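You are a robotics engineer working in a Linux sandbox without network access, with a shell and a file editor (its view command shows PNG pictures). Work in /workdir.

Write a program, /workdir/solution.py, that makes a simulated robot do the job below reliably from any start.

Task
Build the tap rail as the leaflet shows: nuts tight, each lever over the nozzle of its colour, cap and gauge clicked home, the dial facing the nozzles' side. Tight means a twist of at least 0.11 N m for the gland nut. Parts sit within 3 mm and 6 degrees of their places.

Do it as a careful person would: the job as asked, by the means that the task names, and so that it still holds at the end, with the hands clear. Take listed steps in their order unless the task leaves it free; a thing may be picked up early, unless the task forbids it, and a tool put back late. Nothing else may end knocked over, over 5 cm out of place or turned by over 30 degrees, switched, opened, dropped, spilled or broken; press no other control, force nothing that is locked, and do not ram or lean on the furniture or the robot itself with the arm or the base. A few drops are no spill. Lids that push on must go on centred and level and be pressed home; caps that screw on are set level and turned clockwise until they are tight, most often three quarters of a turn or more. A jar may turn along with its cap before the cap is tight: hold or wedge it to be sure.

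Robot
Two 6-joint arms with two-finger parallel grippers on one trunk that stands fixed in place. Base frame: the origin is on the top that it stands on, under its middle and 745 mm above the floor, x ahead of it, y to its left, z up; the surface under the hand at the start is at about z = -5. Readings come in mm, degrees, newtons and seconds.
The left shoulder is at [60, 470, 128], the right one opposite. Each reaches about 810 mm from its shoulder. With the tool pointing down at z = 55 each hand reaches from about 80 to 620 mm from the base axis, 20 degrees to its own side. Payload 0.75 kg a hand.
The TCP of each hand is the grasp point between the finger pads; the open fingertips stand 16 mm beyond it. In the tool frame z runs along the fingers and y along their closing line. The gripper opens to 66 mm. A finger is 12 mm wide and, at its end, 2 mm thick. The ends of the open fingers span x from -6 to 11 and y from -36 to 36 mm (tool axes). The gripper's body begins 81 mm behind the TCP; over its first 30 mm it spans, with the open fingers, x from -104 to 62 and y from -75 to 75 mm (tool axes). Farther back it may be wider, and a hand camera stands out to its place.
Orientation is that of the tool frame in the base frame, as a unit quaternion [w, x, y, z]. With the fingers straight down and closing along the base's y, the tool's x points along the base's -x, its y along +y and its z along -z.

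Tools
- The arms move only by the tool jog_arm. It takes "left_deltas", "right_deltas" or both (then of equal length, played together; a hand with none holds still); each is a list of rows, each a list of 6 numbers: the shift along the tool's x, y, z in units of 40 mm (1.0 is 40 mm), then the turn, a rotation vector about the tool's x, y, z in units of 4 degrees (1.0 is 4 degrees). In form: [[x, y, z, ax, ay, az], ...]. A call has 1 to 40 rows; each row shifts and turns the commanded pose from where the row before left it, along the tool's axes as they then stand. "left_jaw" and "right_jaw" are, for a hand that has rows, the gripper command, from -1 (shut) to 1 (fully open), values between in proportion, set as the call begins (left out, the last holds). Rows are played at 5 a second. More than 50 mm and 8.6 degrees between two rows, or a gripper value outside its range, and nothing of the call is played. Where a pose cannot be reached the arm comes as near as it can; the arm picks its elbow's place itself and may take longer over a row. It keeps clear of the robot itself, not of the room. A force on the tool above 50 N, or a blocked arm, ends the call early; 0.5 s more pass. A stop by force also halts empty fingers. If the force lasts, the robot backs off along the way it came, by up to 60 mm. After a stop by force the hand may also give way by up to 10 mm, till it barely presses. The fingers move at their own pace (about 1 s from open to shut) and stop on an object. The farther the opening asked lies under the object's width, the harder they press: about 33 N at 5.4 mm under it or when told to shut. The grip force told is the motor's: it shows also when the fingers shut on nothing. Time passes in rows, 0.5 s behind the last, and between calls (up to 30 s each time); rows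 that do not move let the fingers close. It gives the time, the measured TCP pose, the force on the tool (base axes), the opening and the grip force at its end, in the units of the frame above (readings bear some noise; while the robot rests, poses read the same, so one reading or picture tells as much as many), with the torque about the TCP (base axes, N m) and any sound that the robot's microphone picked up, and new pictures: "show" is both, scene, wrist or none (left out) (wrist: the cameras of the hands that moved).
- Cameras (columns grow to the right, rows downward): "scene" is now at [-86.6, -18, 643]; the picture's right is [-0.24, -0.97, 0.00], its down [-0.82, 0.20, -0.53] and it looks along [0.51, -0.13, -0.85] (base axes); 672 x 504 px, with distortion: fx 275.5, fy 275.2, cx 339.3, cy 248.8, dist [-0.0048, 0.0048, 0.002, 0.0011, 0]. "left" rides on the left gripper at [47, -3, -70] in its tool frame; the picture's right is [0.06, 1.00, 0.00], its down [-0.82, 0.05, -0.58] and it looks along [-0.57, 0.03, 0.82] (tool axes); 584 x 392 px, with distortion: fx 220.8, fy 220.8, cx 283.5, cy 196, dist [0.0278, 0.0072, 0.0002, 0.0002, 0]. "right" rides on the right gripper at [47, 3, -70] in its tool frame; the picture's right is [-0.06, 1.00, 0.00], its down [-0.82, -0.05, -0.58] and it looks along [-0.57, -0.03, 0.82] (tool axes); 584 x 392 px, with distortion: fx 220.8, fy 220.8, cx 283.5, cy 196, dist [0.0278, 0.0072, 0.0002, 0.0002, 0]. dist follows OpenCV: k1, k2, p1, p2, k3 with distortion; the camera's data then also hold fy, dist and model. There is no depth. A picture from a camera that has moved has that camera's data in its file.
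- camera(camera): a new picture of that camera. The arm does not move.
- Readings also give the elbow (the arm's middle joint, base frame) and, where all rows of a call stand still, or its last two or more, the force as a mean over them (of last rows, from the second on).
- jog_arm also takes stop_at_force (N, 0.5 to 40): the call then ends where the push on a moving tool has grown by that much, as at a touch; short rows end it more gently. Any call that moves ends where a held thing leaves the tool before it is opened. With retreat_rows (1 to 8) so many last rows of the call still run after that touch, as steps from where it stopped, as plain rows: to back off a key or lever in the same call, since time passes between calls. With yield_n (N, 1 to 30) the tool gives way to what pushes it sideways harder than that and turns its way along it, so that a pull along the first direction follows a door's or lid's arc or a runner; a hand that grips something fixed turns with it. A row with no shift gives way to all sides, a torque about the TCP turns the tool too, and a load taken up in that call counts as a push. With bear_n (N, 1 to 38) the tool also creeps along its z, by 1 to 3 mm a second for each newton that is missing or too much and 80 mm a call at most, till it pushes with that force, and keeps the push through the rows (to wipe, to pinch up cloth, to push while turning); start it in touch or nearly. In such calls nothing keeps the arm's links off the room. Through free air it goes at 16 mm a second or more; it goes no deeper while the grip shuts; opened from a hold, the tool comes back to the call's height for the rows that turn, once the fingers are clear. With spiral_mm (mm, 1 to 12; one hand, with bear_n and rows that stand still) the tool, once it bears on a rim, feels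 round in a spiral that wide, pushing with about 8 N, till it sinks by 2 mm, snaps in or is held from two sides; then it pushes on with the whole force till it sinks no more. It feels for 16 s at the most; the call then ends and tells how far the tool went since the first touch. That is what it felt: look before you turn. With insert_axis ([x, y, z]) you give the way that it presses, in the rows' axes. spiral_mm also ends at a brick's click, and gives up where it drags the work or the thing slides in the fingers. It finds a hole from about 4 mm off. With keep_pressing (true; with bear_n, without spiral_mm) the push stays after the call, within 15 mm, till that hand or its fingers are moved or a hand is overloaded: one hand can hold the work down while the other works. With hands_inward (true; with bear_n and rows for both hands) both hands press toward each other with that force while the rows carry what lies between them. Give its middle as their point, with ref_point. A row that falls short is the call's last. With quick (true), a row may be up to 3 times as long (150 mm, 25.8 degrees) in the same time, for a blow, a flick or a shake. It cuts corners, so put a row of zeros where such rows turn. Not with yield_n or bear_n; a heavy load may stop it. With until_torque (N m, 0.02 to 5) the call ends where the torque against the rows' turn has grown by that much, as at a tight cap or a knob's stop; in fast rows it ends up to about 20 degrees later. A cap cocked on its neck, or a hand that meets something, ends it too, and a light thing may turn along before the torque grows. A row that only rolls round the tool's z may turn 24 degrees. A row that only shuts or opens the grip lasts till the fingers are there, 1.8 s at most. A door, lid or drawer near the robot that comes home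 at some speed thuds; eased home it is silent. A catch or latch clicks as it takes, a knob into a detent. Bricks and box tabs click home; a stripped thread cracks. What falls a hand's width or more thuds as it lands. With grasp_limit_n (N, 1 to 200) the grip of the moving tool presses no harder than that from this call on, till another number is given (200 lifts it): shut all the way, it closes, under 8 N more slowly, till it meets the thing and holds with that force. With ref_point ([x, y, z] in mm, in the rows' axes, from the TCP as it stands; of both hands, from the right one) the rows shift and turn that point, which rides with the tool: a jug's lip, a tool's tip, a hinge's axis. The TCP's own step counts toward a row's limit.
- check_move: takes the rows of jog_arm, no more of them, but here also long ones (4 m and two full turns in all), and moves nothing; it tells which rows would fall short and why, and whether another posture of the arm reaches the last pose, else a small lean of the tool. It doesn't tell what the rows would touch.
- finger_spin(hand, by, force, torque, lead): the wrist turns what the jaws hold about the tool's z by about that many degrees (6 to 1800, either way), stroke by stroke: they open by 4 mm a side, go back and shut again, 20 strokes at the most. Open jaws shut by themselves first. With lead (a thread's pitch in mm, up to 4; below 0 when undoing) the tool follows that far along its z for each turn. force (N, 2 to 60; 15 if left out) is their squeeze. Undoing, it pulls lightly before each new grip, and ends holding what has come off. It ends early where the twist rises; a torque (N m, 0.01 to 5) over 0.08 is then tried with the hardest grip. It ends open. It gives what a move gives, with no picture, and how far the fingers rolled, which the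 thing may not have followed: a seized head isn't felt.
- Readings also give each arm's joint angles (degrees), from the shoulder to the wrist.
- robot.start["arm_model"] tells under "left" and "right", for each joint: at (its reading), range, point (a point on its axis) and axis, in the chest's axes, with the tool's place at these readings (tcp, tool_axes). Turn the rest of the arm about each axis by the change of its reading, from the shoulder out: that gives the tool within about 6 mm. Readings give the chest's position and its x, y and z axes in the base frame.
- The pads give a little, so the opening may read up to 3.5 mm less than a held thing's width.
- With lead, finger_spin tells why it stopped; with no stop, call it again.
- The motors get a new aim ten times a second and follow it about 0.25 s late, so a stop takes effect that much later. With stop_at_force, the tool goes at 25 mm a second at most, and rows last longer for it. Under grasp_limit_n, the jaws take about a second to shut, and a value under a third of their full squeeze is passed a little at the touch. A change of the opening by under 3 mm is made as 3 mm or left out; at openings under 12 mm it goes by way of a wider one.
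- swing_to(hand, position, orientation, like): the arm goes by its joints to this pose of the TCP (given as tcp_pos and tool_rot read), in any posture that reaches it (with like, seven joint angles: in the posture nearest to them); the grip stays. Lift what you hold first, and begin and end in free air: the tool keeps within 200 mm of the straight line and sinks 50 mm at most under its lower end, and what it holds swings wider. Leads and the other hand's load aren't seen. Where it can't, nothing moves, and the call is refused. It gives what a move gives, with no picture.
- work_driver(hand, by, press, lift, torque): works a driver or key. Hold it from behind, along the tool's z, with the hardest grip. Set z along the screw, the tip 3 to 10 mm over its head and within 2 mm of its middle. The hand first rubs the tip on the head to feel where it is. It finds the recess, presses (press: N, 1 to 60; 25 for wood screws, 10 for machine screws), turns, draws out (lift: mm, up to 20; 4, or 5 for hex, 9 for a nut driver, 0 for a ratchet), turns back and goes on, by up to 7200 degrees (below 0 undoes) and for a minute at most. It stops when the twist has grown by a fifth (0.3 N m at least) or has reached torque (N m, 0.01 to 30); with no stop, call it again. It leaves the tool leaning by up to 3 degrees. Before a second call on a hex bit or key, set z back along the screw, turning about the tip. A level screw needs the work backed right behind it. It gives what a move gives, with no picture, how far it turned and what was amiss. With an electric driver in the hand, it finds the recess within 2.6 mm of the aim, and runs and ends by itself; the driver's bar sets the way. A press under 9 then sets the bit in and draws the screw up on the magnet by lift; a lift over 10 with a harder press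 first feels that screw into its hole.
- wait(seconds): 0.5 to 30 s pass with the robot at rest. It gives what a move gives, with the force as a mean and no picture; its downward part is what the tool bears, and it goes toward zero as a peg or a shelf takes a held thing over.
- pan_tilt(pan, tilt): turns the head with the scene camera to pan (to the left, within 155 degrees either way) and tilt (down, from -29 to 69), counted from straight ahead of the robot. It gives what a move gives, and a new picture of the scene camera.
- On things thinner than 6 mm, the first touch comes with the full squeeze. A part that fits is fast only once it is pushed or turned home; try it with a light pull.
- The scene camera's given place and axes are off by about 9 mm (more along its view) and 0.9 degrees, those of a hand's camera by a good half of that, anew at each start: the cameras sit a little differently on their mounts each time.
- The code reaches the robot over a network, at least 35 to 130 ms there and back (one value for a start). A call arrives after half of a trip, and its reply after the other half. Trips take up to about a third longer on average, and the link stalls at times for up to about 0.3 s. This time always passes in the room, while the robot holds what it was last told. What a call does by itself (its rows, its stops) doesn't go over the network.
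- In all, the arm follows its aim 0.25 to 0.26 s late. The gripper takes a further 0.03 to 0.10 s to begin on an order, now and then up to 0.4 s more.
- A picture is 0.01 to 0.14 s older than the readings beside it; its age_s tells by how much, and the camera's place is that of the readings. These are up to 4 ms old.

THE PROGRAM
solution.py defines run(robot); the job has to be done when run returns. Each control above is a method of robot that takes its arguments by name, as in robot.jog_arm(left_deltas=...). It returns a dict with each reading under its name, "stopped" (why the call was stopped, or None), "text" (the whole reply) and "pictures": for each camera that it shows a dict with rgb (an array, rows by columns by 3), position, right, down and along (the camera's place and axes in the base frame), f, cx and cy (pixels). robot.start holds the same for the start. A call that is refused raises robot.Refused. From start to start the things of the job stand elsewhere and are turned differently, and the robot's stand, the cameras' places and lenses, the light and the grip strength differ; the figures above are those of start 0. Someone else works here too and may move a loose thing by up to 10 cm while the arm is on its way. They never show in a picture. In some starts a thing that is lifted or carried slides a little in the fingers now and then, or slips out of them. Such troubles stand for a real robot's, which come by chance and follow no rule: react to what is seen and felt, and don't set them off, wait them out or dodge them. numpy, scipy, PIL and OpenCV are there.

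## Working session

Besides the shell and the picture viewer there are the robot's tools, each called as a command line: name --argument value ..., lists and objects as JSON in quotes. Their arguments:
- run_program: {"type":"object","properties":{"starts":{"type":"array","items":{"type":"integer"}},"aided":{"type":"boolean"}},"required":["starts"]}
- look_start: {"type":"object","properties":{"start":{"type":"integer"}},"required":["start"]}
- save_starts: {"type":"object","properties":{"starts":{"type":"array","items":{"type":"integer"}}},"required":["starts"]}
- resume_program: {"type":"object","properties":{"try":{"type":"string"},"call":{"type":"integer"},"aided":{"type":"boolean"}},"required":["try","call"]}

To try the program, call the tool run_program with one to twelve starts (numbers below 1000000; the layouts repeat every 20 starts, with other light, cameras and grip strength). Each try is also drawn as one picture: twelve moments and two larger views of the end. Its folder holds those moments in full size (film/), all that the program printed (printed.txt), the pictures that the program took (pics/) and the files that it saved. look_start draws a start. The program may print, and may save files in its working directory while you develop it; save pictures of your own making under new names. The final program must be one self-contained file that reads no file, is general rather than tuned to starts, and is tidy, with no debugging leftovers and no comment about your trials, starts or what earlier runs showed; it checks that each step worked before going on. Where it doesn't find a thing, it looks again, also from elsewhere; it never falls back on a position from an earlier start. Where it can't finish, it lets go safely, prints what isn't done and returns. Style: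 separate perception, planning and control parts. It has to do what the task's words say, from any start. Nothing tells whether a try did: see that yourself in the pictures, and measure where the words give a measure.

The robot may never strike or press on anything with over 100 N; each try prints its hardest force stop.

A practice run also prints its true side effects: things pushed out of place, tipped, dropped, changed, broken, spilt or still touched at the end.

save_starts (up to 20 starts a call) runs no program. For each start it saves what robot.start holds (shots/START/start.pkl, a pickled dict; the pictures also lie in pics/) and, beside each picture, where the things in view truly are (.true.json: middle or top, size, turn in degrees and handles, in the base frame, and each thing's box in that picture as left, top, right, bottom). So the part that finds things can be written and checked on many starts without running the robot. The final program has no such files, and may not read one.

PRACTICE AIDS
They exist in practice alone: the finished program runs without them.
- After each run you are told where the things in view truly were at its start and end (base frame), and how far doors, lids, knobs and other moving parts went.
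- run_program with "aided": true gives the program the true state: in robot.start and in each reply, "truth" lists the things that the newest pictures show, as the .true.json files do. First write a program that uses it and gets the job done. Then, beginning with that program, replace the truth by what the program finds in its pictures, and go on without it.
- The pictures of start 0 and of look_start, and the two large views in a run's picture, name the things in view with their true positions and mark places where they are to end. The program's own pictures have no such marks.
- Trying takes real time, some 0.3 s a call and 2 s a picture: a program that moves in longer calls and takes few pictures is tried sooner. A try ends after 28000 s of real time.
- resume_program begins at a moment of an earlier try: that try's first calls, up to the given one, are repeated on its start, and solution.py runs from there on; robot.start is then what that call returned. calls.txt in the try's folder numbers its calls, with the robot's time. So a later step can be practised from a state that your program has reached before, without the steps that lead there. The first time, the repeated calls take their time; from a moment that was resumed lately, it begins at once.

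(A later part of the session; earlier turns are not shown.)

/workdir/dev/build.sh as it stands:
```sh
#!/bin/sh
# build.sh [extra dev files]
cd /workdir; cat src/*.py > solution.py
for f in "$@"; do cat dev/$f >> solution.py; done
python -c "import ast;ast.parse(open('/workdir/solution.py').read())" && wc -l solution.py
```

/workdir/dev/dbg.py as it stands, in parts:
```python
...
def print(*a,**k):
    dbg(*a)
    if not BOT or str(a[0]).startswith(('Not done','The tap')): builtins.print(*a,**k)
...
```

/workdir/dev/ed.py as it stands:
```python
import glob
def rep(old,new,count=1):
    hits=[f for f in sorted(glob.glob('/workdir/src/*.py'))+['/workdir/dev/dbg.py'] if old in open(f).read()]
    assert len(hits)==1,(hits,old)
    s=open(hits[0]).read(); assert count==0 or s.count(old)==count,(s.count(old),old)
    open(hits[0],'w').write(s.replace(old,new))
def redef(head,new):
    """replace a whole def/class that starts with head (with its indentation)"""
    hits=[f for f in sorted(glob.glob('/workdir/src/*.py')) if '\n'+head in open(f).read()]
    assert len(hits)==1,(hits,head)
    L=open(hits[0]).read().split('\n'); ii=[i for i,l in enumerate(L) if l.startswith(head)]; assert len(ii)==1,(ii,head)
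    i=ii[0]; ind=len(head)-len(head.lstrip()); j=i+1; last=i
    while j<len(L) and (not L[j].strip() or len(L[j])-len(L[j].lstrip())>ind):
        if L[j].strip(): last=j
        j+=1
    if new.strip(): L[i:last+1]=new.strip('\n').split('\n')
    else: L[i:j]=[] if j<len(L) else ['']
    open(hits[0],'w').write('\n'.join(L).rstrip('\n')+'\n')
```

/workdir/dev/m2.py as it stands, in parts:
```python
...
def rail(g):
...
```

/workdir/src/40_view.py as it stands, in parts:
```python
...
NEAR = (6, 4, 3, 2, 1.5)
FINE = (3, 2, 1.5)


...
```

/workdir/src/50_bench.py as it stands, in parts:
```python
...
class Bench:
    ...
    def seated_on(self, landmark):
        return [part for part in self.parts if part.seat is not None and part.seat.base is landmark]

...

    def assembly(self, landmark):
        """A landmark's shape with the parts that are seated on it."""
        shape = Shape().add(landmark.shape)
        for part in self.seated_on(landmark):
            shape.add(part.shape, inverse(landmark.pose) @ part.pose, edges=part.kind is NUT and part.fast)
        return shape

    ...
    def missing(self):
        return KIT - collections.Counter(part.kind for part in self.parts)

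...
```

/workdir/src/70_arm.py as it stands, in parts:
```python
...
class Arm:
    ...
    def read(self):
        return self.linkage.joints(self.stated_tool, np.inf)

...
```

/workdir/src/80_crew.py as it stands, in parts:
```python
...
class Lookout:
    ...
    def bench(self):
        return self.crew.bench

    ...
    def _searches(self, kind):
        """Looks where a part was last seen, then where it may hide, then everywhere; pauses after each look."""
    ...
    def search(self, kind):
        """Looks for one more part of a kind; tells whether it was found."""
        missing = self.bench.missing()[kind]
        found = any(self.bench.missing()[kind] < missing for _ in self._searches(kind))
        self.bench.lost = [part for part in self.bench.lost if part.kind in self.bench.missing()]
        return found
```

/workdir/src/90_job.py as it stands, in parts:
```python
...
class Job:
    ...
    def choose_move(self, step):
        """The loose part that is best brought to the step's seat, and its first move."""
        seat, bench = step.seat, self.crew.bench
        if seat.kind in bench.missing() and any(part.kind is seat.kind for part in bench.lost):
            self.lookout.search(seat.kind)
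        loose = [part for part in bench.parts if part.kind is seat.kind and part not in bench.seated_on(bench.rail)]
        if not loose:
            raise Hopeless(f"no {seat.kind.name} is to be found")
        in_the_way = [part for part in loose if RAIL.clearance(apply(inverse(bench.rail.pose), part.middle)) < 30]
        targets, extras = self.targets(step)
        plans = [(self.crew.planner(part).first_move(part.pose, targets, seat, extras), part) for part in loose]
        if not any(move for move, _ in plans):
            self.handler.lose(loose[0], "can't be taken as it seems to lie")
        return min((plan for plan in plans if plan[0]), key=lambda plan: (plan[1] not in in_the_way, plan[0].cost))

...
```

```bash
            part.grasp = part.grasp @ part.kind.twins[1]
        yaw, clicks = heading(target[:3, 1]) - heading(seat.pose()[:3, 1]), self.crew.link.clicks
        reckoned = handler.insert(arm, seat, yaw)
        part.fast = part.kind in (CAP, GAUGE) and seat is step.seat and self.crew.link.clicks > clicks
        if seat.kind in LEVERS:
            handler.square(arm, reckoned @ turn(Z, -yaw))
        return handler.leave(arm)

    def settle(self, part):
        """Does the next thing that a part in its seat needs; tells whether it needed nothing."""
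        askew = abs(part.seat.error(part)[5]) > (3.0 if part.kind.round else 1.2) + 0.6 * part.adjustments
        if part.fast:
            return True
        if not part.seat.holds(part):
            part.seat = None
        elif part.kind is NUT:
            self.handler.screw_down(part)
        elif part.kind is CAP or part.kind is GAUGE and part.adjustments > 1 and not askew:
            self.handler.press(part)
        elif part.kind is GAUGE or askew:
            self.handler.align(part, click=part.kind is GAUGE)
        else:
            return True
        return False

    def advance(self, step, look):
        """Does the next thing that a step needs, after a look at its seat if asked; tells whether it is done."""
        for arm in self.crew.arms.values():
            self.handler.free_hand(arm)
        part = self.part_in(step.seat)
        if part is not None:
            if look:
                self.handler.inspect(part)
            return self.settle(part)
        if step.seat.kind in LEVERS:
            plug = self.part_in(step.under.under.seat)
            if look:
                self.handler.inspect(plug)
            if abs(plug.seat.error(plug)[5]) > 4 + 2 * plug.adjustments:
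                self.handler.align(plug)
                return False
        self.bring(step)
        return False

    def do(self, step):
        """Works at a step through its setbacks; tells whether it got done."""
        setbacks, look, strayed = 0, True, False
        for _ in range(2 * self.SETBACKS):
            try:
                if strayed:
                    self.lookout.find_landmarks()
                if self.advance(step, look):
                    return True
                look = strayed = False
            except Setback as setback:
                print(f"{step.name}: {setback}")
                dbg_setback()
                setbacks, look, strayed = setbacks + 1, True, isinstance(setback, Strayed)
                if setbacks == self.SETBACKS or isinstance(setback, Hopeless):
                    break
        return False

    def build(self):
        """Goes through the steps, and once more to check what can still be seen and to mend what is amiss."""
        for checking in False, True:
            for step in self.steps:
                due = step not in self.done or checking and step.seat.kind not in (PLUG, NUT)
                if due and (step.under is None or step.under in self.done):
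                    dbg_checkpoint(self, step.name, checking)
                    self.done.discard(step)
                    if self.do(step):
                        self.done.add(step)

    def finish(self):
        """Lets go, takes the hands clear, and tells how far the job has got."""
        for arm, _ in itertools.product(self.crew.arms.values(), range(3)):
            with contextlib.suppress(Setback):
                if self.handler is not None:
                    self.handler.free_hand(arm)
                if arm is self.crew.busy:
                    self.crew.park(arm)
        undone = [step.name for step in self.steps if step not in self.done] if self.steps else ["all steps"]
        print("Not done: " + "; ".join(undone) if undone else "The tap rail is built.")


def run(robot):
    job = Job(robot)
    for _ in range(3):
        try:
            job.prepare()
            break
        except Setback as setback:
            print(f"looking around: {setback}")
    job.build()
    job.finish()
E
python - <<'E'
from ed import *
rep("import copy\n","import contextlib\nimport copy\n")
rep("self.fast, self.adjustments = False, 0","self.fast, self.adjustments, self.sunk = False, 0, 0.0")
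rep('''camera doesn't find the rail")
        return views''','''camera doesn't find the rail")
        known = Shape().add(RAIL, rail.pose)
        return [anchored(view.seen_from(arm.calibration.camera(view.joints)), known) for view in views]''')
rep("            if r.get('pictures'): s.truth=r.get('truth',[])","            if r.get('pictures'): s.truth=r.get('truth',[]); watch(s.truth)\n            if time.time()-s.t0>LIMIT: dbg('TIMEOUT'); s.t0+=1e5; raise SystemExit")
rep("def dbg_checkpoint(job,label):\n","def dbg_checkpoint(job,label,checking):\n    if checking: return\n")
rep("    dbg('   low',float(wanted),difference(arm.tool@arm.load.grasp,target)[:3],'Fz',arm.force[2])","    dbg('   low',f'{wanted:.0f}',difference(arm.tool@arm.load.grasp,target)[:3],f'Fz {arm.force[2]:.0f}')")
rep("RESUME=None; STOP=None",'''RESUME=None; STOP=None; LIMIT=1500; SEEN=[]; JLOG=[]
def watch(T):
    held=[a.load.kind.name.split()[0] for a in JOB.crew.arms.values() if a.load is not None]
    for t in T:
        same=[s for s in SEEN if s['name']==t['name']]; s=min(same,key=lambda s:distance(s['centre'],t['centre']),default=None)
        if s is None or distance(s['centre'],t['centre'])>12 and len(same)<{'tape':3,'glan':3}.get(t['name'][:4],1+('board' in t['name'])): SEEN.append(dict(t)); continue
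        if any(h in t['name'] for h in held) or s.get('held'):
            mine=any(a.load is not None and distance(apply(a.tool@a.load.grasp,a.load.kind.middle),t['centre'])<25 for a in JOB.crew.arms.values())
            if mine: s=next((q for q in same if q.get('held')),min(same,key=lambda s:distance(s['centre'][:2],t['centre'][:2])))
            if mine or s.get('held'): s.update(t,held=mine); continue
        if distance(s['centre'],t['centre'])>1.8 or (abs(wrap(s['yaw']-t['yaw']))>1.5 and 'nut' not in t['name']) or abs(s['tilt']-t['tilt'])>2:
            dbg('CHANGED',t['name'],np.array(s['centre']),s['yaw'],s['tilt'],'->',np.array(t['centre']),t['yaw'],t['tilt']); s.update(t)
_play=Arm._play
def _play2(s,rows,*a,**k):
    r=_play(s,rows,*a,**k); JLOG.append(np.r_[BOT.n,s.linkage.sign,len(rows),s.aim,s.read,s.way,s.joints-s.goal,s.trim,s.force,s.push[2]]); return r
Arm._play=_play2''')
rep("        verdict(); dbg('total',f'real {time.time()-BOT.t0:.0f} cpu {time.process_time():.0f}')\n    except SystemExit: pass\n    finally: flush()","    except SystemExit: pass\n    finally:\n        flush(); np.save('jlog.npy',np.array(JLOG)); verdict(); dbg('total',f'real {time.time()-BOT.t0:.0f} cpu {time.process_time():.0f}')")
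E
cat > names.py <<'E'
import ast,builtins,sys,symtable
src=open('/workdir/solution.py').read(); t=symtable.symtable(src,'s','exec'); G={s.get_name() for s in t.get_symbols() if s.is_assigned() or s.is_imported() or s.is_namespace()}|set(dir(builtins))|{'JOB'}
def walk(t):
    for s in t.get_symbols():
        if s.is_global() and s.is_referenced() and s.get_name() not in G: print('undefined',s.get_name(),'in',t.get_name())
    for c in t.get_children(): walk(c)
walk(t)
tree=ast.parse(src); used={n.id for n in ast.walk(tree) if isinstance(n,ast.Name) and isinstance(n.ctx,ast.Load)}|{n.attr for n in ast.walk(tree) if isinstance(n,ast.Attribute) and isinstance(n.ctx,ast.Load)}
for n in ast.walk(tree):
    if isinstance(n,(ast.FunctionDef,ast.ClassDef)) and n.name not in used and not n.name.startswith(('__','persistent')) and n.name!='run': print('unused',n.name)
    if isinstance(n,ast.Attribute) and isinstance(n.ctx,ast.Store) and n.attr not in used: print('unused attr',n.attr)
    if isinstance(n,ast.FunctionDef):
        ld={m.id for m in ast.walk(n) if isinstance(m,ast.Name) and isinstance(m.ctx,ast.Load)}
        st={m.id for m in ast.walk(n) if isinstance(m,ast.Name) and isinstance(m.ctx,ast.Store)}|{a.arg for a in n.args.args}
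        if st-ld-{'_','self','s','JOB'}: print('unused local',n.name,st-ld-{'_','self'})
print('unused globals',{s.get_name() for s in t.get_symbols() if s.is_assigned() or s.is_imported()}-used-{'run'})
E
sh build.sh dbg.py; python names.py; rm -rf ../runs/024_start0/pics
```

```text
2570 solution.py
unused globals {'FINE', 'os'}
```

```bash
cd /workdir/dev; python - <<'E'
from ed import *
rep("[part for part in self.bench.lost if part.kind in self.bench.missing()]","[part for part in self.bench.lost if part.kind is not kind and part.kind in self.bench.missing()]")
rep('''        if seat.kind in bench.missing() and any(part.kind is seat.kind for part in bench.lost):
            self.lookout.search(seat.kind)
        loose = [part for part in bench.parts if part.kind is seat.kind and part not in bench.seated_on(bench.rail)]
''','''        if not bench.spare(seat.kind) or any(part.kind is seat.kind for part in bench.lost):
            self.lookout.search(seat.kind)
        loose = bench.spare(seat.kind)
''')
rep('''    def assembly(self''','''    def spare(self, kind):
        """The parts of a kind that are yet to be put on the rail."""
        return [part for part in self.parts if part.kind is kind and part not in self.seated_on(self.rail)]

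    def assembly(self''')
rep('''        missing = self.bench.missing()[kind]
        found = any(self.bench.missing()[kind] < missing for _ in self._searches(kind))
''','''        count = len(self.bench.spare(kind))
        found = any(len(self.bench.spare(kind)) > count for _ in self._searches(kind))
''')
rep("FINE = (3, 2, 1.5)\n","")
E
sh build.sh dbg.py; python names.py
cat > L <<'E'
#!/bin/sh
# L run [egrep -v pattern]: short log
for d in /workdir/runs/$(printf %03d $1)_start${2:-*}; do echo "## $(basename $d)"; tail -3 $d/printed.txt | grep -v "^The tap" | cut -c1-200; python3 /workdir/dev/short.py $d/log.txt; done
E
chmod +x L; cat > short.py <<'E'
import sys,re
L=open(sys.argv[1]).read().split('\n'); out=[]; cur=''; end=[]
for l in L:
    w=l.split(' ')
    if len(w)<2: continue
    if w[1]=='=====': out.append(cur); cur=f'{w[0]} {w[2][:5]}:'
    elif w[1]=='MOVE': m=re.search(r'(left|right).*tilts (\d+) (\d+).*(seat|table) cost (\d+)',l); cur+=f' {m[1][0]}{m[2]}/{m[3]}{m[4][0]}'
    elif w[1]=='hop': cur+=' h'+w[3][:-1]
    elif w[1]=='sits': v=re.search(r'\[(.*)\]',l)[1].split(); cur+=f' (z{v[2]} y{v[5]})'
    elif w[1]=='press': last=l
    elif 'heard' in l: cur+=' '+l.split('heard: ')[1][:30].upper()
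    elif w[1]=='END':
        m=re.search(r'END (\w+).*\[(.*)\] yaw (\S+) tilt (\S+)',l); x,y,z=map(float,m[2].split()); k=m[1]; yaw=float(m[3]); t=float(m[4])
        if k=='taper': yaw=(yaw+90)%180-90
        if k in('red','yellow','blue') and t>90: yaw=yaw%360-180; t=180-t
        Z={'taper':56.5,'gland':53,'blanking':43,'pressure':67}.get(k,78)
        ok=abs(z-Z)<(1.6 if k not in('pressure','blanking') else 1.1) and abs(y+(18 if Z==78 else 0))<3 and t<6 and (k in('gland','blanking') or abs(yaw)<(6 if Z!=78 else 3))
        end.append(f'{k[:2]}{"" if k in("gland","blanking") else int(yaw)}' if ok else f'BAD[{k} {x} {y} {z} y{yaw} t{t}]')
    elif w[1] in('locate','inspect','in','found'):
        q=float(re.search(r' q (\S+)',l)[1])
        if q<.55: cur+=f' {w[1][:3]}@{w[0]}q{q}'
    elif w[1]=='base':
        if float(w[3])<.5: cur+=f' base@{w[0]}s{w[3]}'
    elif w[1]=='more': cur+=' T'+re.search(r' T (\S+)',l)[1] if float(re.search(r' T (\S+)',l)[1])>.26 else ''
    elif w[1]=='SETBACK': cur+=f' <{" ".join(w[2:9:2])}>'
    elif w[1]=='total': end.append(l)
    elif w[1]=='calibrated': cur+=f' cal{w[3]}'
    elif w[1]=='board': cur+=' '+' '.join(w[7:])
    elif w[1] in('','identify','reached','stroke','colours','gripped') and ('!' not in l or 'torque grew' in l): pass
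    else: cur+='\n   '+l[:190]
print('\n'.join(out+[cur,' '.join(end)]))
E
```

```text
2573 solution.py
unused globals {'os'}
```

run_program --starts '[1,3,4,22]' --aided true

```text
start 1: the program ran to its end; ended at 1812 s after 915 calls; force stops 0; side effects: none; picture: runs/025_start1/film.png
truly, at the start (base frame, mm): tap rail middle [272.0, -47.0, 27.0], turned -19.0 degrees; taper plug middle [352.0, 256.0, 37.0], turned 84.0 degrees; red tap lever middle [466.0, -436.0, 17.0], turned -90.0 degrees; taper plug middle [409.0, 171.0, 37.0], turned -136.0 degrees; yellow tap lever middle [221.0, -253.0, 9.0], turned -97.0 degrees; taper plug middle [366.0, 177.0, 37.0], turned -51.0 degrees; blue tap lever middle [393.0, -270.0, 17.0], turned -59.0 degrees; gland nut middle [272.0, 319.0, 14.0], turned 13.0 degrees; gland nut middle [390.0, 318.0, 17.0], turned 46.0 degrees; gland nut middle [248.0, 117.0, 17.0], turned 10.0 degrees; blanking cap middle [153.0, 225.0, 10.0], turned 27.0 degrees; pressure gauge middle [326.0, -438.0, 21.0], turned 129.0 degrees; tap rail parts board middle [363.0, -351.0, 12.0], turned -90.0 degrees; tap rail parts board middle [311.0, 215.0, 13.0], turned -87.0 degrees; tap rail leaflet middle [585.0, -80.0, 132.0], turned -86.0 degrees
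truly, at the end (base frame, mm): tap rail middle [272.0, -54.0, 27.0], turned -21.0 degrees; taper plug middle [333.0, -77.0, 56.0], turned -20.0 degrees; red tap lever middle [203.0, -48.0, 81.0], turned -21.0 degrees; yellow tap lever middle [153.0, -276.0, 7.0], turned -58.0 degrees; taper plug middle [272.0, -54.0, 56.0], turned -24.0 degrees; blue tap lever middle [306.0, -193.0, 7.0], turned 163.0 degrees; gland nut middle [333.0, -78.0, 53.0], turned -114.0 degrees; gland nut middle [210.0, -31.0, 53.0], turned -21.0 degrees; gland nut middle [272.0, -54.0, 53.0], turned 9.0 degrees; blanking cap middle [153.0, 225.0, 10.0], turned 27.0 degrees; pressure gauge middle [326.0, -439.0, 21.0], turned 129.0 degrees; tap rail parts board middle [363.0, -352.0, 12.0], turned -89.0 degrees; tap rail leaflet middle [585.0, -80.0, 132.0], turned -86.0 degrees; tap rail parts board middle [311.0, 215.0, 13.0], turned -87.0 degrees

start 3: the program ran to its end; ended at 1808 s after 939 calls; force stops 0; side effects: none; picture: runs/025_start3/film.png
truly, at the start (base frame, mm): tap rail middle [343.0, 81.0, 26.0], turned -40.0 degrees; taper plug middle [322.0, 501.0, 9.0], turned 25.0 degrees; red tap lever middle [483.0, -246.0, 16.0], turned -157.0 degrees; taper plug middle [359.0, 323.0, 37.0], turned -61.0 degrees; yellow tap lever middle [487.0, -141.0, 13.0], turned -125.0 degrees; taper plug middle [414.0, 368.0, 27.0], turned 164.0 degrees; blue tap lever middle [429.0, -258.0, 16.0], turned 163.0 degrees; gland nut middle [331.0, 387.0, 16.0], turned -33.0 degrees; gland nut middle [228.0, 416.0, 16.0], turned 121.0 degrees; gland nut middle [239.0, 252.0, 16.0], turned -109.0 degrees; blanking cap middle [163.0, 356.0, 10.0], turned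 94.0 degrees; pressure gauge middle [235.0, -130.0, 15.0], turned 163.0 degrees; tap rail parts board middle [294.0, 356.0, 12.0], turned -82.0 degrees; tap rail parts board middle [373.0, -199.0, 12.0], turned -82.0 degrees; tap rail leaflet middle [607.0, 69.0, 132.0], turned -80.0 degrees
truly, at the end (base frame, mm): tap rail middle [350.0, 81.0, 26.0], turned -44.0 degrees; red tap lever middle [290.0, 114.0, 78.0], turned -46.0 degrees; yellow tap lever middle [337.0, 68.0, 80.0], turned 135.0 degrees; blue tap lever middle [385.0, 21.0, 78.0], turned 136.0 degrees; gland nut middle [350.0, 81.0, 52.0], turned -61.0 degrees; gland nut middle [397.0, 34.0, 52.0], turned 68.0 degrees; gland nut middle [303.0, 127.0, 52.0], turned -132.0 degrees; blanking cap middle [163.0, 356.0, 10.0], turned 94.0 degrees; pressure gauge middle [235.0, -130.0, 15.0], turned 163.0 degrees; tap rail parts board middle [294.0, 356.0, 12.0], turned -82.0 degrees; tap rail parts board middle [373.0, -199.0, 12.0], turned -82.0 degrees

start 4: the program ran to its end; ended at 971 s after 506 calls; force stops 0; side effects: none; picture: runs/025_start4/film.png
truly, at the start (base frame, mm): tap rail middle [286.0, 79.0, 19.0], turned 32.0 degrees; taper plug middle [363.0, 402.0, 29.0], turned -54.0 degrees; red tap lever middle [204.0, -349.0, 1.0], turned -19.0 degrees; taper plug middle [322.0, 313.0, 29.0], turned -120.0 degrees; yellow tap lever middle [189.0, -204.0, 9.0], turned 70.0 degrees; taper plug middle [144.0, 305.0, 2.0], turned -93.0 degrees; blue tap lever middle [307.0, -168.0, 9.0], turned -60.0 degrees; gland nut middle [299.0, 425.0, 6.0], turned -37.0 degrees; gland nut middle [406.0, 230.0, 5.0], turned 23.0 degrees; gland nut middle [237.0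, 270.0, 9.0], turned 126.0 degrees; blanking cap middle [227.0, 417.0, 12.0], turned 135.0 degrees; pressure gauge middle [321.0, -336.0, 13.0], turned -155.0 degrees; tap rail leaflet middle [534.0, 5.0, 125.0], turned -97.0 degrees; tap rail parts board middle [236.0, -232.0, 4.0], turned -102.0 degrees; tap rail parts board middle [297.0, 318.0, 5.0], turned -97.0 degrees
truly, at the end (base frame, mm): tap rail middle [286.0, 80.0, 19.0], turned 32.0 degrees; red tap lever middle [240.0, 30.0, 71.0], turned -148.0 degrees; yellow tap lever middle [295.0, 64.0, 71.0], turned 32.0 degrees; taper plug middle [144.0, 305.0, 2.0], turned -93.0 degrees; blue tap lever middle [306.0, -167.0, 9.0], turned -60.0 degrees; gland nut middle [299.0, 425.0, 6.0], turned -37.0 degrees; gland nut middle [230.0, 45.0, 45.0], turned -22.0 degrees; gland nut middle [286.0, 80.0, 45.0], turned 129.0 degrees; blanking cap middle [184.0, 16.0, 35.0], turned 105.0 degrees; pressure gauge middle [388.0, 143.0, 59.0], turned 31.0 degrees; tap rail parts board middle [297.0, 318.0, 5.0], turned -97.0 degrees; tap rail parts board middle [235.0, -232.0, 4.0], turned -102.0 degrees
Not done: plug of the blue tap; nut of the blue tap, tight; blue lever over its nozzle

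start 22: the program ran to its end; ended at 1148 s after 572 calls; force stops 0; side effects: none; picture: runs/025_start22/film.png
truly, at the start (base frame, mm): tap rail middle [259.0, 62.0, 20.0], turned -159.0 degrees; taper plug middle [288.0, 366.0, 30.0], turned 28.0 degrees; red tap lever middle [260.0, -111.0, 10.0], turned -86.0 degrees; taper plug middle [404.0, 308.0, 30.0], turned 142.0 degrees; yellow tap lever middle [306.0, -293.0, 10.0], turned -116.0 degrees; taper plug middle [208.0, 298.0, 30.0], turned -5.0 degrees; blue tap lever middle [349.0, -214.0, 7.0], turned 99.0 degrees; gland nut middle [328.0, 458.0, 6.0], turned 176.0 degrees; gland nut middle [258.0, 465.0, 7.0], turned 155.0 degrees; gland nut middle [285.0, 313.0, 10.0], turned -32.0 degrees; blanking cap middle [240.0, 387.0, 13.0], turned 75.0 degrees; pressure gauge middle [271.0, -179.0, 14.0], turned 150.0 degrees; tap rail leaflet middle [528.0, 38.0, 125.0], turned -97.0 degrees; tap rail parts board middle [228.0, -204.0, 5.0], turned -97.0 degrees; tap rail parts board middle [300.0, 351.0, 6.0], turned -97.0 degrees
truly, at the end (base frame, mm): tap rail middle [259.0, 62.0, 20.0], turned -159.0 degrees; taper plug middle [197.0, 38.0, 49.0], turned 21.0 degrees; red tap lever middle [314.0, 102.0, 71.0], turned -159.0 degrees; taper plug middle [259.0, 61.0, 49.0], turned 21.0 degrees; yellow tap lever middle [253.0, 78.0, 71.0], turned -159.0 degrees; taper plug middle [321.0, 85.0, 49.0], turned 21.0 degrees; blue tap lever middle [191.0, 55.0, 71.0], turned -159.0 degrees; gland nut middle [321.0, 85.0, 46.0], turned 98.0 degrees; gland nut middle [259.0, 62.0, 46.0], turned 40.0 degrees; gland nut middle [197.0, 38.0, 46.0], turned -70.0 degrees; blanking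 cap middle [371.0, 104.0, 36.0], turned 19.0 degrees; pressure gauge middle [147.0, 19.0, 60.0], turned -159.0 degrees; tap rail parts board middle [300.0, 351.0, 6.0], turned -97.0 degrees; tap rail parts board middle [228.0, -204.0, 5.0], turned -97.0 degrees
The tap rail is built.
```

```bash
cd /workdir; dev/L 25 | head -c 12000
```

```text
## 025_start1
 cal8 5 of 6 leaflet 0.71 cal8 6 of 6 leaflet 0.51 fou@45q0.51
51 plug: l0/0s
   58 CHANGED taper plug [409.0 171.0 37.0] -136.00 0 -> [408.0 171.0 97.0] -136.00 1
   59 CHANGED taper plug [366.0 177.0 37.0] -51.00 0 -> [207.0 -27.0 97.0] 159.00 1
   59 CHANGED taper plug [408.0 171.0 97.0] -136.00 1 -> [366.0 177.0 37.0] -51.00 0 h-0.1 (z-0.1 y-0.4)
73 plug: l5/5s
   80 CHANGED taper plug [366.0 177.0 37.0] -51.00 0 -> [367.0 176.0 98.0] -51.00 2
   81 CHANGED taper plug [210.0 -25.0 56.0] 158.00 0 -> [271.0 -48.0 91.0] -21.00 1
   82 CHANGED taper plug [271.0 -48.0 91.0] -21.00 1 -> [210.0 -25.0 56.0] 158.00 0 h0.8
   93 CHANGED taper plug [210.0 -25.0 56.0] 158.00 0 -> [272.0 -47.0 56.0] -19.00 0 (z-0.2 y-4.7)
   95 CHANGED taper plug [272.0 -47.0 56.0] -19.00 0 -> [210.0 -25.0 56.0] 158.00 0
   95 CHANGED taper plug [210.0 -25.0 56.0] 158.00 0 -> [272.0 -47.0 56.0] -19.00 0
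   96 CHANGED taper plug [272.0 -47.0 56.0] -19.00 0 -> [210.0 -25.0 56.0] 158.00 0
   96 CHANGED taper plug [210.0 -25.0 56.0] 158.00 0 -> [272.0 -47.0 56.0] -19.00 0
   101 CHANGED taper plug [272.0 -47.0 56.0] -19.00 0 -> [210.0 -25.0 56.0] 158.00 0 in@101q0.54
   107 CHANGED taper plug [210.0 -25.0 56.0] 158.00 0 -> [272.0 -47.0 56.0] -22.00 0 (z-0.3 y-1.1)
107 plug: l15/15s
   109 CHANGED taper plug [272.0 -47.0 56.0] -22.00 0 -> [210.0 -25.0 56.0] 158.00 0
   109 CHANGED taper plug [210.0 -25.0 56.0] 158.00 0 -> [272.0 -47.0 56.0] -22.00 0
   110 CHANGED taper plug [272.0 -47.0 56.0] -22.00 0 -> [210.0 -25.0 56.0] 158.00 0
   110 CHANGED taper plug [210.0 -25.0 56.0] 158.00 0 -> [272.0 -47.0 56.0] -22.00 0
   115 CHANGED taper plug [352.0 256.0 37.0] 84.00 0 -> [353.0 256.0 98.0] 84.00 0
   115 CHANGED taper plug [272.0 -47.0 56.0] -22.00 0 -> [210.0 -25.0 56.0] 158.00 0
   115 CHANGED taper plug [210.0 -25.0 56.0] 158.00 0 -> [272.0 -47.0 56.0] -22.00 0
   116 CHANGED taper plug [272.0 -47.0 56.0] -22.00 0 -> [332.0 -70.0 96.0] -19.00 1
   116 CHANGED taper plug [332.0 -70.0 96.0] -19.00 1 -> [210.0 -25.0 56.0] 158.00 0
   116 CHANGED taper plug [210.0 -25.0 56.0] 158.00 0 -> [272.0 -47.0 56.0] -22.00 0
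   117 CHANGED taper plug [210.0 -25.0 56.0] 158.00 0 -> [272.0 -47.0 56.0] -22.00 0 h0.4
   129 CHANGED taper plug [272.0 -47.0 56.0] -22.00 0 -> [334.0 -69.0 56.0] -19.00 0
   129 CHANGED taper plug [334.0 -69.0 56.0] -19.00 0 -> [210.0 -25.0 56.0] 158.00 0
   129 CHANGED taper plug [210.0 -25.0 56.0] 158.00 0 -> [272.0 -47.0 56.0] -22.00 0 (z0.2 y3.0)
129 nut: l0/0s
   130 CHANGED taper plug [272.0 -47.0 56.0] -22.00 0 -> [334.0 -69.0 56.0] -19.00 0
   130 CHANGED taper plug [334.0 -69.0 56.0] -19.00 0 -> [210.0 -25.0 56.0] 158.00 0
   130 CHANGED taper plug [210.0 -25.0 56.0] 158.00 0 -> [272.0 -47.0 56.0] -22.00 0
   131 CHANGED taper plug [272.0 -47.0 56.0] -22.00 0 -> [334.0 -69.0 56.0] -19.00 0
   131 CHANGED taper plug [334.0 -69.0 56.0] -19.00 0 -> [210.0 -25.0 56.0] 158.00 0
   131 CHANGED taper plug [210.0 -25.0 56.0] 158.00 0 -> [272.0 -47.0 56.0] -22.00 0
   136 CHANGED taper plug [272.0 -47.0 56.0] -22.00 0 -> [334.0 -69.0 56.0] -19.00 0
   136 CHANGED taper plug [334.0 -69.0 56.0] -19.00 0 -> [210.0 -25.0 56.0] 158.00 0
   136 CHANGED taper plug [210.0 -25.0 56.0] 158.00 0 -> [272.0 -47.0 56.0] -22.00 0
   136 CHANGED gland nut [390.0 318.0 17.0] 46.00 0 -> [389.0 318.0 76.0] 46.00 0
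   137 CHANGED taper plug [272.0 -47.0 56.0] -22.00 0 -> [334.0 -69.0 56.0] -19.00 0
   137 CHANGED taper plug [334.0 -69.0 56.0] -19.00 0 -> [210.0 -25.0 56.0] 158.00 0
   137 CHANGED taper plug [210.0 -25.0 56.0] 158.00 0 -> [272.0 -47.0 56.0] -22.00 0
   137 CHANGED gland nut [248.0 117.0 17.0] 10.00 0 -> [210.0 -25.0 98.0] -4.00 1
   137 CHANGED gland nut [210.0 -25.0 98.0] -4.00 1 -> [248.0 117.0 17.0] 10.00 0
   138 CHANGED taper plug [272.0 -47.0 56.0] -22.00 0 -> [334.0 -69.0 56.0] -19.00 0
   138 CHANGED taper plug [334.0 -69.0 56.0] -19.00 0 -> [210.0 -25.0 56.0] 158.00 0
   138 CHANGED taper plug [210.0 -25.0 56.0] 158.00 0 -> [272.0 -47.0 56.0] -22.00 0 h1.1
   154 CHANGED taper plug [272.0 -47.0 56.0] -22.00 0 -> [334.0 -69.0 56.0] -19.00 0
   154 CHANGED taper plug [334.0 -69.0 56.0] -19.00 0 -> [210.0 -25.0 56.0] 158.00 0
   154 CHANGED taper plug [210.0 -25.0 56.0] 158.00 0 -> [272.0 -47.0 56.0] -22.00 0
   154 CHANGED gland nut [248.0 117.0 17.0] 10.00 0 -> [210.0 -25.0 56.0] -4.00 0
   154 CHANGED gland nut [210.0 -25.0 56.0] -4.00 0 -> [248.0 117.0 17.0] 10.00 0 (z0.3 y-0.0)
   156 CHANGED taper plug [272.0 -47.0 56.0] -22.00 0 -> [334.0 -69.0 56.0] -19.00 0
   156 CHANGED taper plug [334.0 -69.0 56.0] -19.00 0 -> [210.0 -25.0 56.0] 158.00 0
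   156 CHANGED taper plug [210.0 -25.0 56.0] 158.00 0 -> [272.0 -47.0 56.0] -22.00 0
   156 CHANGED gland nut [248.0 117.0 17.0] 10.00 0 -> [210.0 -25.0 56.0] -4.00 0
   156 CHANGED gland nut [210.0 -25.0 56.0] -4.00 0 -> [248.0 117.0 17.0] 10.00 0 T0.40
   191 CHANGED taper plug [272.0 -47.0 56.0] -22.00 0 -> [334.0 -69.0 56.0] -18.00 0
   191 CHANGED taper plug [334.0 -69.0 56.0] -18.00 0 -> [209.0 -26.0 56.0] 159.00 0
   191 CHANGED taper plug [209.0 -26.0 56.0] 159.00 0 -> [271.0 -48.0 56.0] -22.00 0
   191 CHANGED gland nut [248.0 117.0 17.0] 10.00 0 -> [209.0 -27.0 53.0] -19.00 0
   191 CHANGED gland nut [209.0 -27.0 53.0] -19.00 0 -> [248.0 117.0 17.0] 10.00 0 (z-1.3 y-0.5)
191 nut: l5/5s
   193 CHANGED taper plug [271.0 -48.0 56.0] -22.00 0 -> [334.0 -69.0 56.0] -18.00 0
   193 CHANGED taper plug [334.0 -69.0 56.0] -18.00 0 -> [209.0 -26.0 56.0] 159.00 0
   193 CHANGED taper plug [209.0 -26.0 56.0] 159.00 0 -> [271.0 -48.0 56.0] -22.00 0
   193 CHANGED gland nut [248.0 117.0 17.0] 10.00 0 -> [209.0 -27.0 53.0] -19.00 0
   193 CHANGED gland nut [209.0 -27.0 53.0] -19.00 0 -> [248.0 117.0 17.0] 10.00 0
   194 CHANGED taper plug [271.0 -48.0 56.0] -22.00 0 -> [334.0 -69.0 56.0] -18.00 0
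   194 CHANGED taper plug [334.0 -69.0 56.0] -18.00 0 -> [209.0 -26.0 56.0] 159.00 0
   194 CHANGED taper plug [209.0 -26.0 56.0] 159.00 0 -> [271.0 -48.0 56.0] -22.00 0
   194 CHANGED gland nut [248.0 117.0 17.0] 10.00 0 -> [209.0 -27.0 53.0] -19.00 0
   194 CHANGED gland nut [209.0 -27.0 53.0] -19.00 0 -> [248.0 117.0 17.0] 10.00 0
   199 CHANGED taper plug [271.0 -48.0 56.0] -22.00 0 -> [334.0 -69.0 56.0] -18.00 0
   199 CHANGED taper plug [334.0 -69.0 56.0] -18.00 0 -> [209.0 -26.0 56.0] 159.00 0
   199 CHANGED taper plug [209.0 -26.0 56.0] 159.00 0 -> [271.0 -48.0 56.0] -22.00 0
   199 CHANGED gland nut [248.0 117.0 17.0] 10.00 0 -> [209.0 -27.0 53.0] -19.00 0
   199 CHANGED gland nut [209.0 -27.0 53.0] -19.00 0 -> [249.0 117.0 77.0] 11.00 0
   200 CHANGED taper plug [271.0 -48.0 56.0] -22.00 0 -> [334.0 -69.0 56.0] -18.00 0
   200 CHANGED taper plug [334.0 -69.0 56.0] -18.00 0 -> [209.0 -26.0 56.0] 159.00 0
   200 CHANGED taper plug [209.0 -26.0 56.0] 159.00 0 -> [271.0 -48.0 56.0] -22.00 0
   200 CHANGED gland nut [249.0 117.0 77.0] 11.00 0 -> [209.0 -27.0 53.0] -19.00 0
   200 CHANGED gland nut [209.0 -27.0 53.0] -19.00 0 -> [277.0 -52.0 102.0] 11.00 1 in@200q0.44
   201 CHANGED taper plug [271.0 -48.0 56.0] -22.00 0 -> [334.0 -69.0 56.0] -18.00 0
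   201 CHANGED taper plug [334.0 -69.0 56.0] -18.00 0 -> [209.0 -26.0 56.0] 159.00 0
   201 CHANGED taper plug [209.0 -26.0 56.0] 159.00 0 -> [271.0 -48.0 56.0] -22.00 0
   201 CHANGED gland nut [277.0 -52.0 102.0] 11.00 1 -> [209.0 -27.0 53.0] -19.00 0 in@201q0.49 h1.8
   216 CHANGED tap rail [272.0 -47.0 27.0] -19.00 0 -> [272.0 -49.0 27.0] -19.00 0
   216 CHANGED taper plug [271.0 -48.0 56.0] -22.00 0 -> [335.0 -71.0 56.0] -19.00 0
   216 CHANGED taper plug [335.0 -71.0 56.0] -19.00 0 -> [210.0 -27.0 56.0] 159.00 0
   216 CHANGED taper plug [210.0 -27.0 56.0] 159.00 0 -> [272.0 -49.0 56.0] -22.00 0
   216 CHANGED gland nut [210.0 -28.0 53.0] -19.00 0 -> [272.0 -49.0 56.0] 11.00 0 (z1.1 y1.0)
   218 CHANGED taper plug [272.0 -49.0 56.0] -22.00 0 -> [335.0 -71.0 56.0] -19.00 0
   218 CHANGED taper plug [335.0 -71.0 56.0] -19.00 0 -> [210.0 -27.0 56.0] 159.00 0
   218 CHANGED taper plug [210.0 -27.0 56.0] 159.00 0 -> [272.0 -49.0 56.0] -22.00 0
   218 CHANGED gland nut [272.0 -49.0 56.0] 11.00 0 -> [210.0 -28.0 53.0] -19.00 0
   218 CHANGED gland nut [210.0 -28.0 53.0] -19.00 0 -> [272.0 -49.0 56.0] 11.00 0 T0.41
   258 CHANGED taper plug [272.0 -49.0 56.0] -22.00 0 -> [334.0 -71.0 56.0] -19.00 0
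   258 CHANGED taper plug [334.0 -71.0 56.0] -19.00 0 -> [210.0 -27.0 56.0] 158.00 0
   258 CHANGED taper plug [210.0 -27.0 56.0] 158.00 0 -> [272.0 -50.0 56.0] -22.00 0
   258 CHANGED gland nut [272.0 -49.0 56.0] 11.00 0 -> [209.0 -28.0 53.0] -19.00 0
   258 CHANGED gland nut [209.0 -28.0 53.0] -19.00 0 -> [272.0 -50.0 53.0] 11.00 0 (z-2.0 y-0.3)
258 nut: l15/15s
   260 CHANGED taper plug [272.0 -50.0 56.0] -22.00 0 -> [334.0 -71.0 56.0] -19.00 0
   260 CHANGED taper plug [334.0 -71.0 56.0] -19.00 0 -> [210.0 -27.0 56.0] 158.00 0
   260 CHANGED taper plug [210.0 -27.0 56.0] 158.00 0 -> [272.0 -50.0 56.0] -22.00 0
   260 CHANGED gland nut [272.0 -50.0 53.0] 11.00 0 -> [209.0 -28.0 53.0] -19.00 0
   260 CHANGED gland nut [209.0 -28.0 53.0] -19.00 0 -> [272.0 -50.0 53.0] 11.00 0
   261 CHANGED taper plug [272.0 -50.0 56.0] -22.00 0 -> [334.0 -71.0 56.0] -19.00 0
   261 CHANGED taper plug [334.0 -71.0 56.0] -19.00 0 -> [210.0 -27.0 56.0] 158.00 0
   261 CHANGED taper plug [210.0 -27.0 56.0] 158.00 0 -> [272.0 -50.0 56.0] -22.00 0
   261 CHANGED gland nut [272.0 -50.0 53.0] 11.00 0 -> [209.0 -28.0 53.0] -19.00 0
   261 CHANGED gland nut [209.0 -28.0 53.0] -19.00 0 -> [272.0 -50.0 53.0] 11.00 0
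   266 CHANGED taper plug [272.0 -50.0 56.0] -22.00 0 -> [334.0 -71.0 56.0] -19.00 0
   266 CHANGED taper plug [334.0 -71.0 56.0] -19.00 0 -> [210.0 -27.0 56.0] 158.00 0
   266 CHANGED taper plug [210.0 -27.0 56.0] 158.00 0 -> [272.0 -50.0 56.0] -22.00 0
   266 CHANGED gland nut [272.0 319.0 14.0] 13.00 28 -> [272.0 320.0 73.0] 13.00 26
   266 CHANGED gland nut [272.0 -50.0 53.0] 11.00 0 -> [209.0 -28.0 53.0] -19.00 0
   266 CHANGED gland nut [209.0 -28.0 53.0] -19.00 0 -> [272.0 -50.0 53.0] 11.00 0
   267 CHANGED taper plug [272.0 -50.0 56.0] -22.00 0 -> [334.0 -71.0 56.0] -19.00 0
   267 CHANGED taper plug [334.0 -71.0 56.0] -19.00 0 -> [210.0 -27.0 56.0] 158.00 0
   267 CHANGED taper plug [210.0 -27.0 56.0] 158.00 0 -> [272.0 -50.0 56.0] -22.00 0
   267 CHANGED gland nut [272.0 -50.0 53.0] 11.00 0 -> [340.0 -78.0 102.0] -97.00 1
   267 CHANGED gland nut [340.0 -78.0 102.0] -97.00 1 -> [209.0 -28.0 53.0] -19.00 0
   267 CHANGED gland nut [209.0 -28.0 53.0] -19.00 0 -> [272.0 -50.0 53.0] 11.00 0
   268 CHANGED taper plug [272.0 -50.0 56.0] -22.00 0 -> [334.0 -71.0 56.0] -19.00 0
   268 CHANGED taper plug [334.0 -71.0 56.0] -19.00 0 -> [210.0 -27.0 56.0] 158.00 0
   268 CHANGED taper plug [210.0 -27.0 56.0] 158.00 0 -> [272.0 -50.0 56.0] -22.00 0
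   268 CHANGED gland nut [209.0 -28.0 53.0] -19.00 0 -> [272.0 -50.0 53.0] 11.00 0 h0.9
   282 CHANGED tap rail [272.0 -49.0 27.0] -19.00 0 -> [273.0 -52.0 27.0] -20.00 0
   282 CHANGED taper plug [272.0 -50.0 56.0] -22.00 0 -> [335.0 -74.0 56.0] -19.00 0
   282 CHANGED taper plug [335.0 -74.0 56.0] -19.00 0 -> [211.0 -29.0 56.0] 158.00 0
   282 CHANGED taper plug [211.0 -29.0 56.0] 158.00 0 -> [272.0 -52.0 56.0] -23.00 0
   282 CHANGED gland nut [272.0 -50.0 53.0] 11.00 0 -> [335.0 -74.0 56.0] -100.00 0
   282 CHANGED gland nut [335.0 -74.0 56.0] -100.00 0 -> [211.0 -29.0 53.0] -20.00 0
   282 CHANGED gland nut [211.0 -29.0 53.0] -20.00 0 -> [273.0 -52.0 53.0] 10.00 0 (z1.8 y0.7)
   284 CHANGED taper plug [272.0 -52.0 56.0] -23.00 0 -> [335.0 -74.0 56.0] -19.00 0
   284 CHANGED taper plug [335.0 -74.0 56.0] -19.00 0 -> [211.0 -29.0 56.0] 158.00 0
   284 CHANGED taper plug [211.0 -29.0 56.0] 158.00 0 -> [272.0 -52.0 56.0] -23.00 0
   284 CHANGED gland nut [273.0 -52.0 53.0] 10.00 0 -> [335.0 -74.0 56.0] -100.00 0
   284 CHANGED gland nut [335.0 -74.0 56.0] -100.00 0 -> [211.0 -29.0 53.0] -20.00 0
   284 CHANGED gland nut [211.0 -29.0 53.0] -20.00 0 -> [273.0 -52.0 53.Traceback (most recent call last):
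  File "/workdir/dev/short.py", line 31, in <module>
    print('\n'.join(out+[cur,' '.join(end)]))
    ~~~~~^^^^^^^^^^^^^^^^^^^^^^^^^^^^^^^^^^^^
BrokenPipeError: [Errno 32] Broken pipe
```

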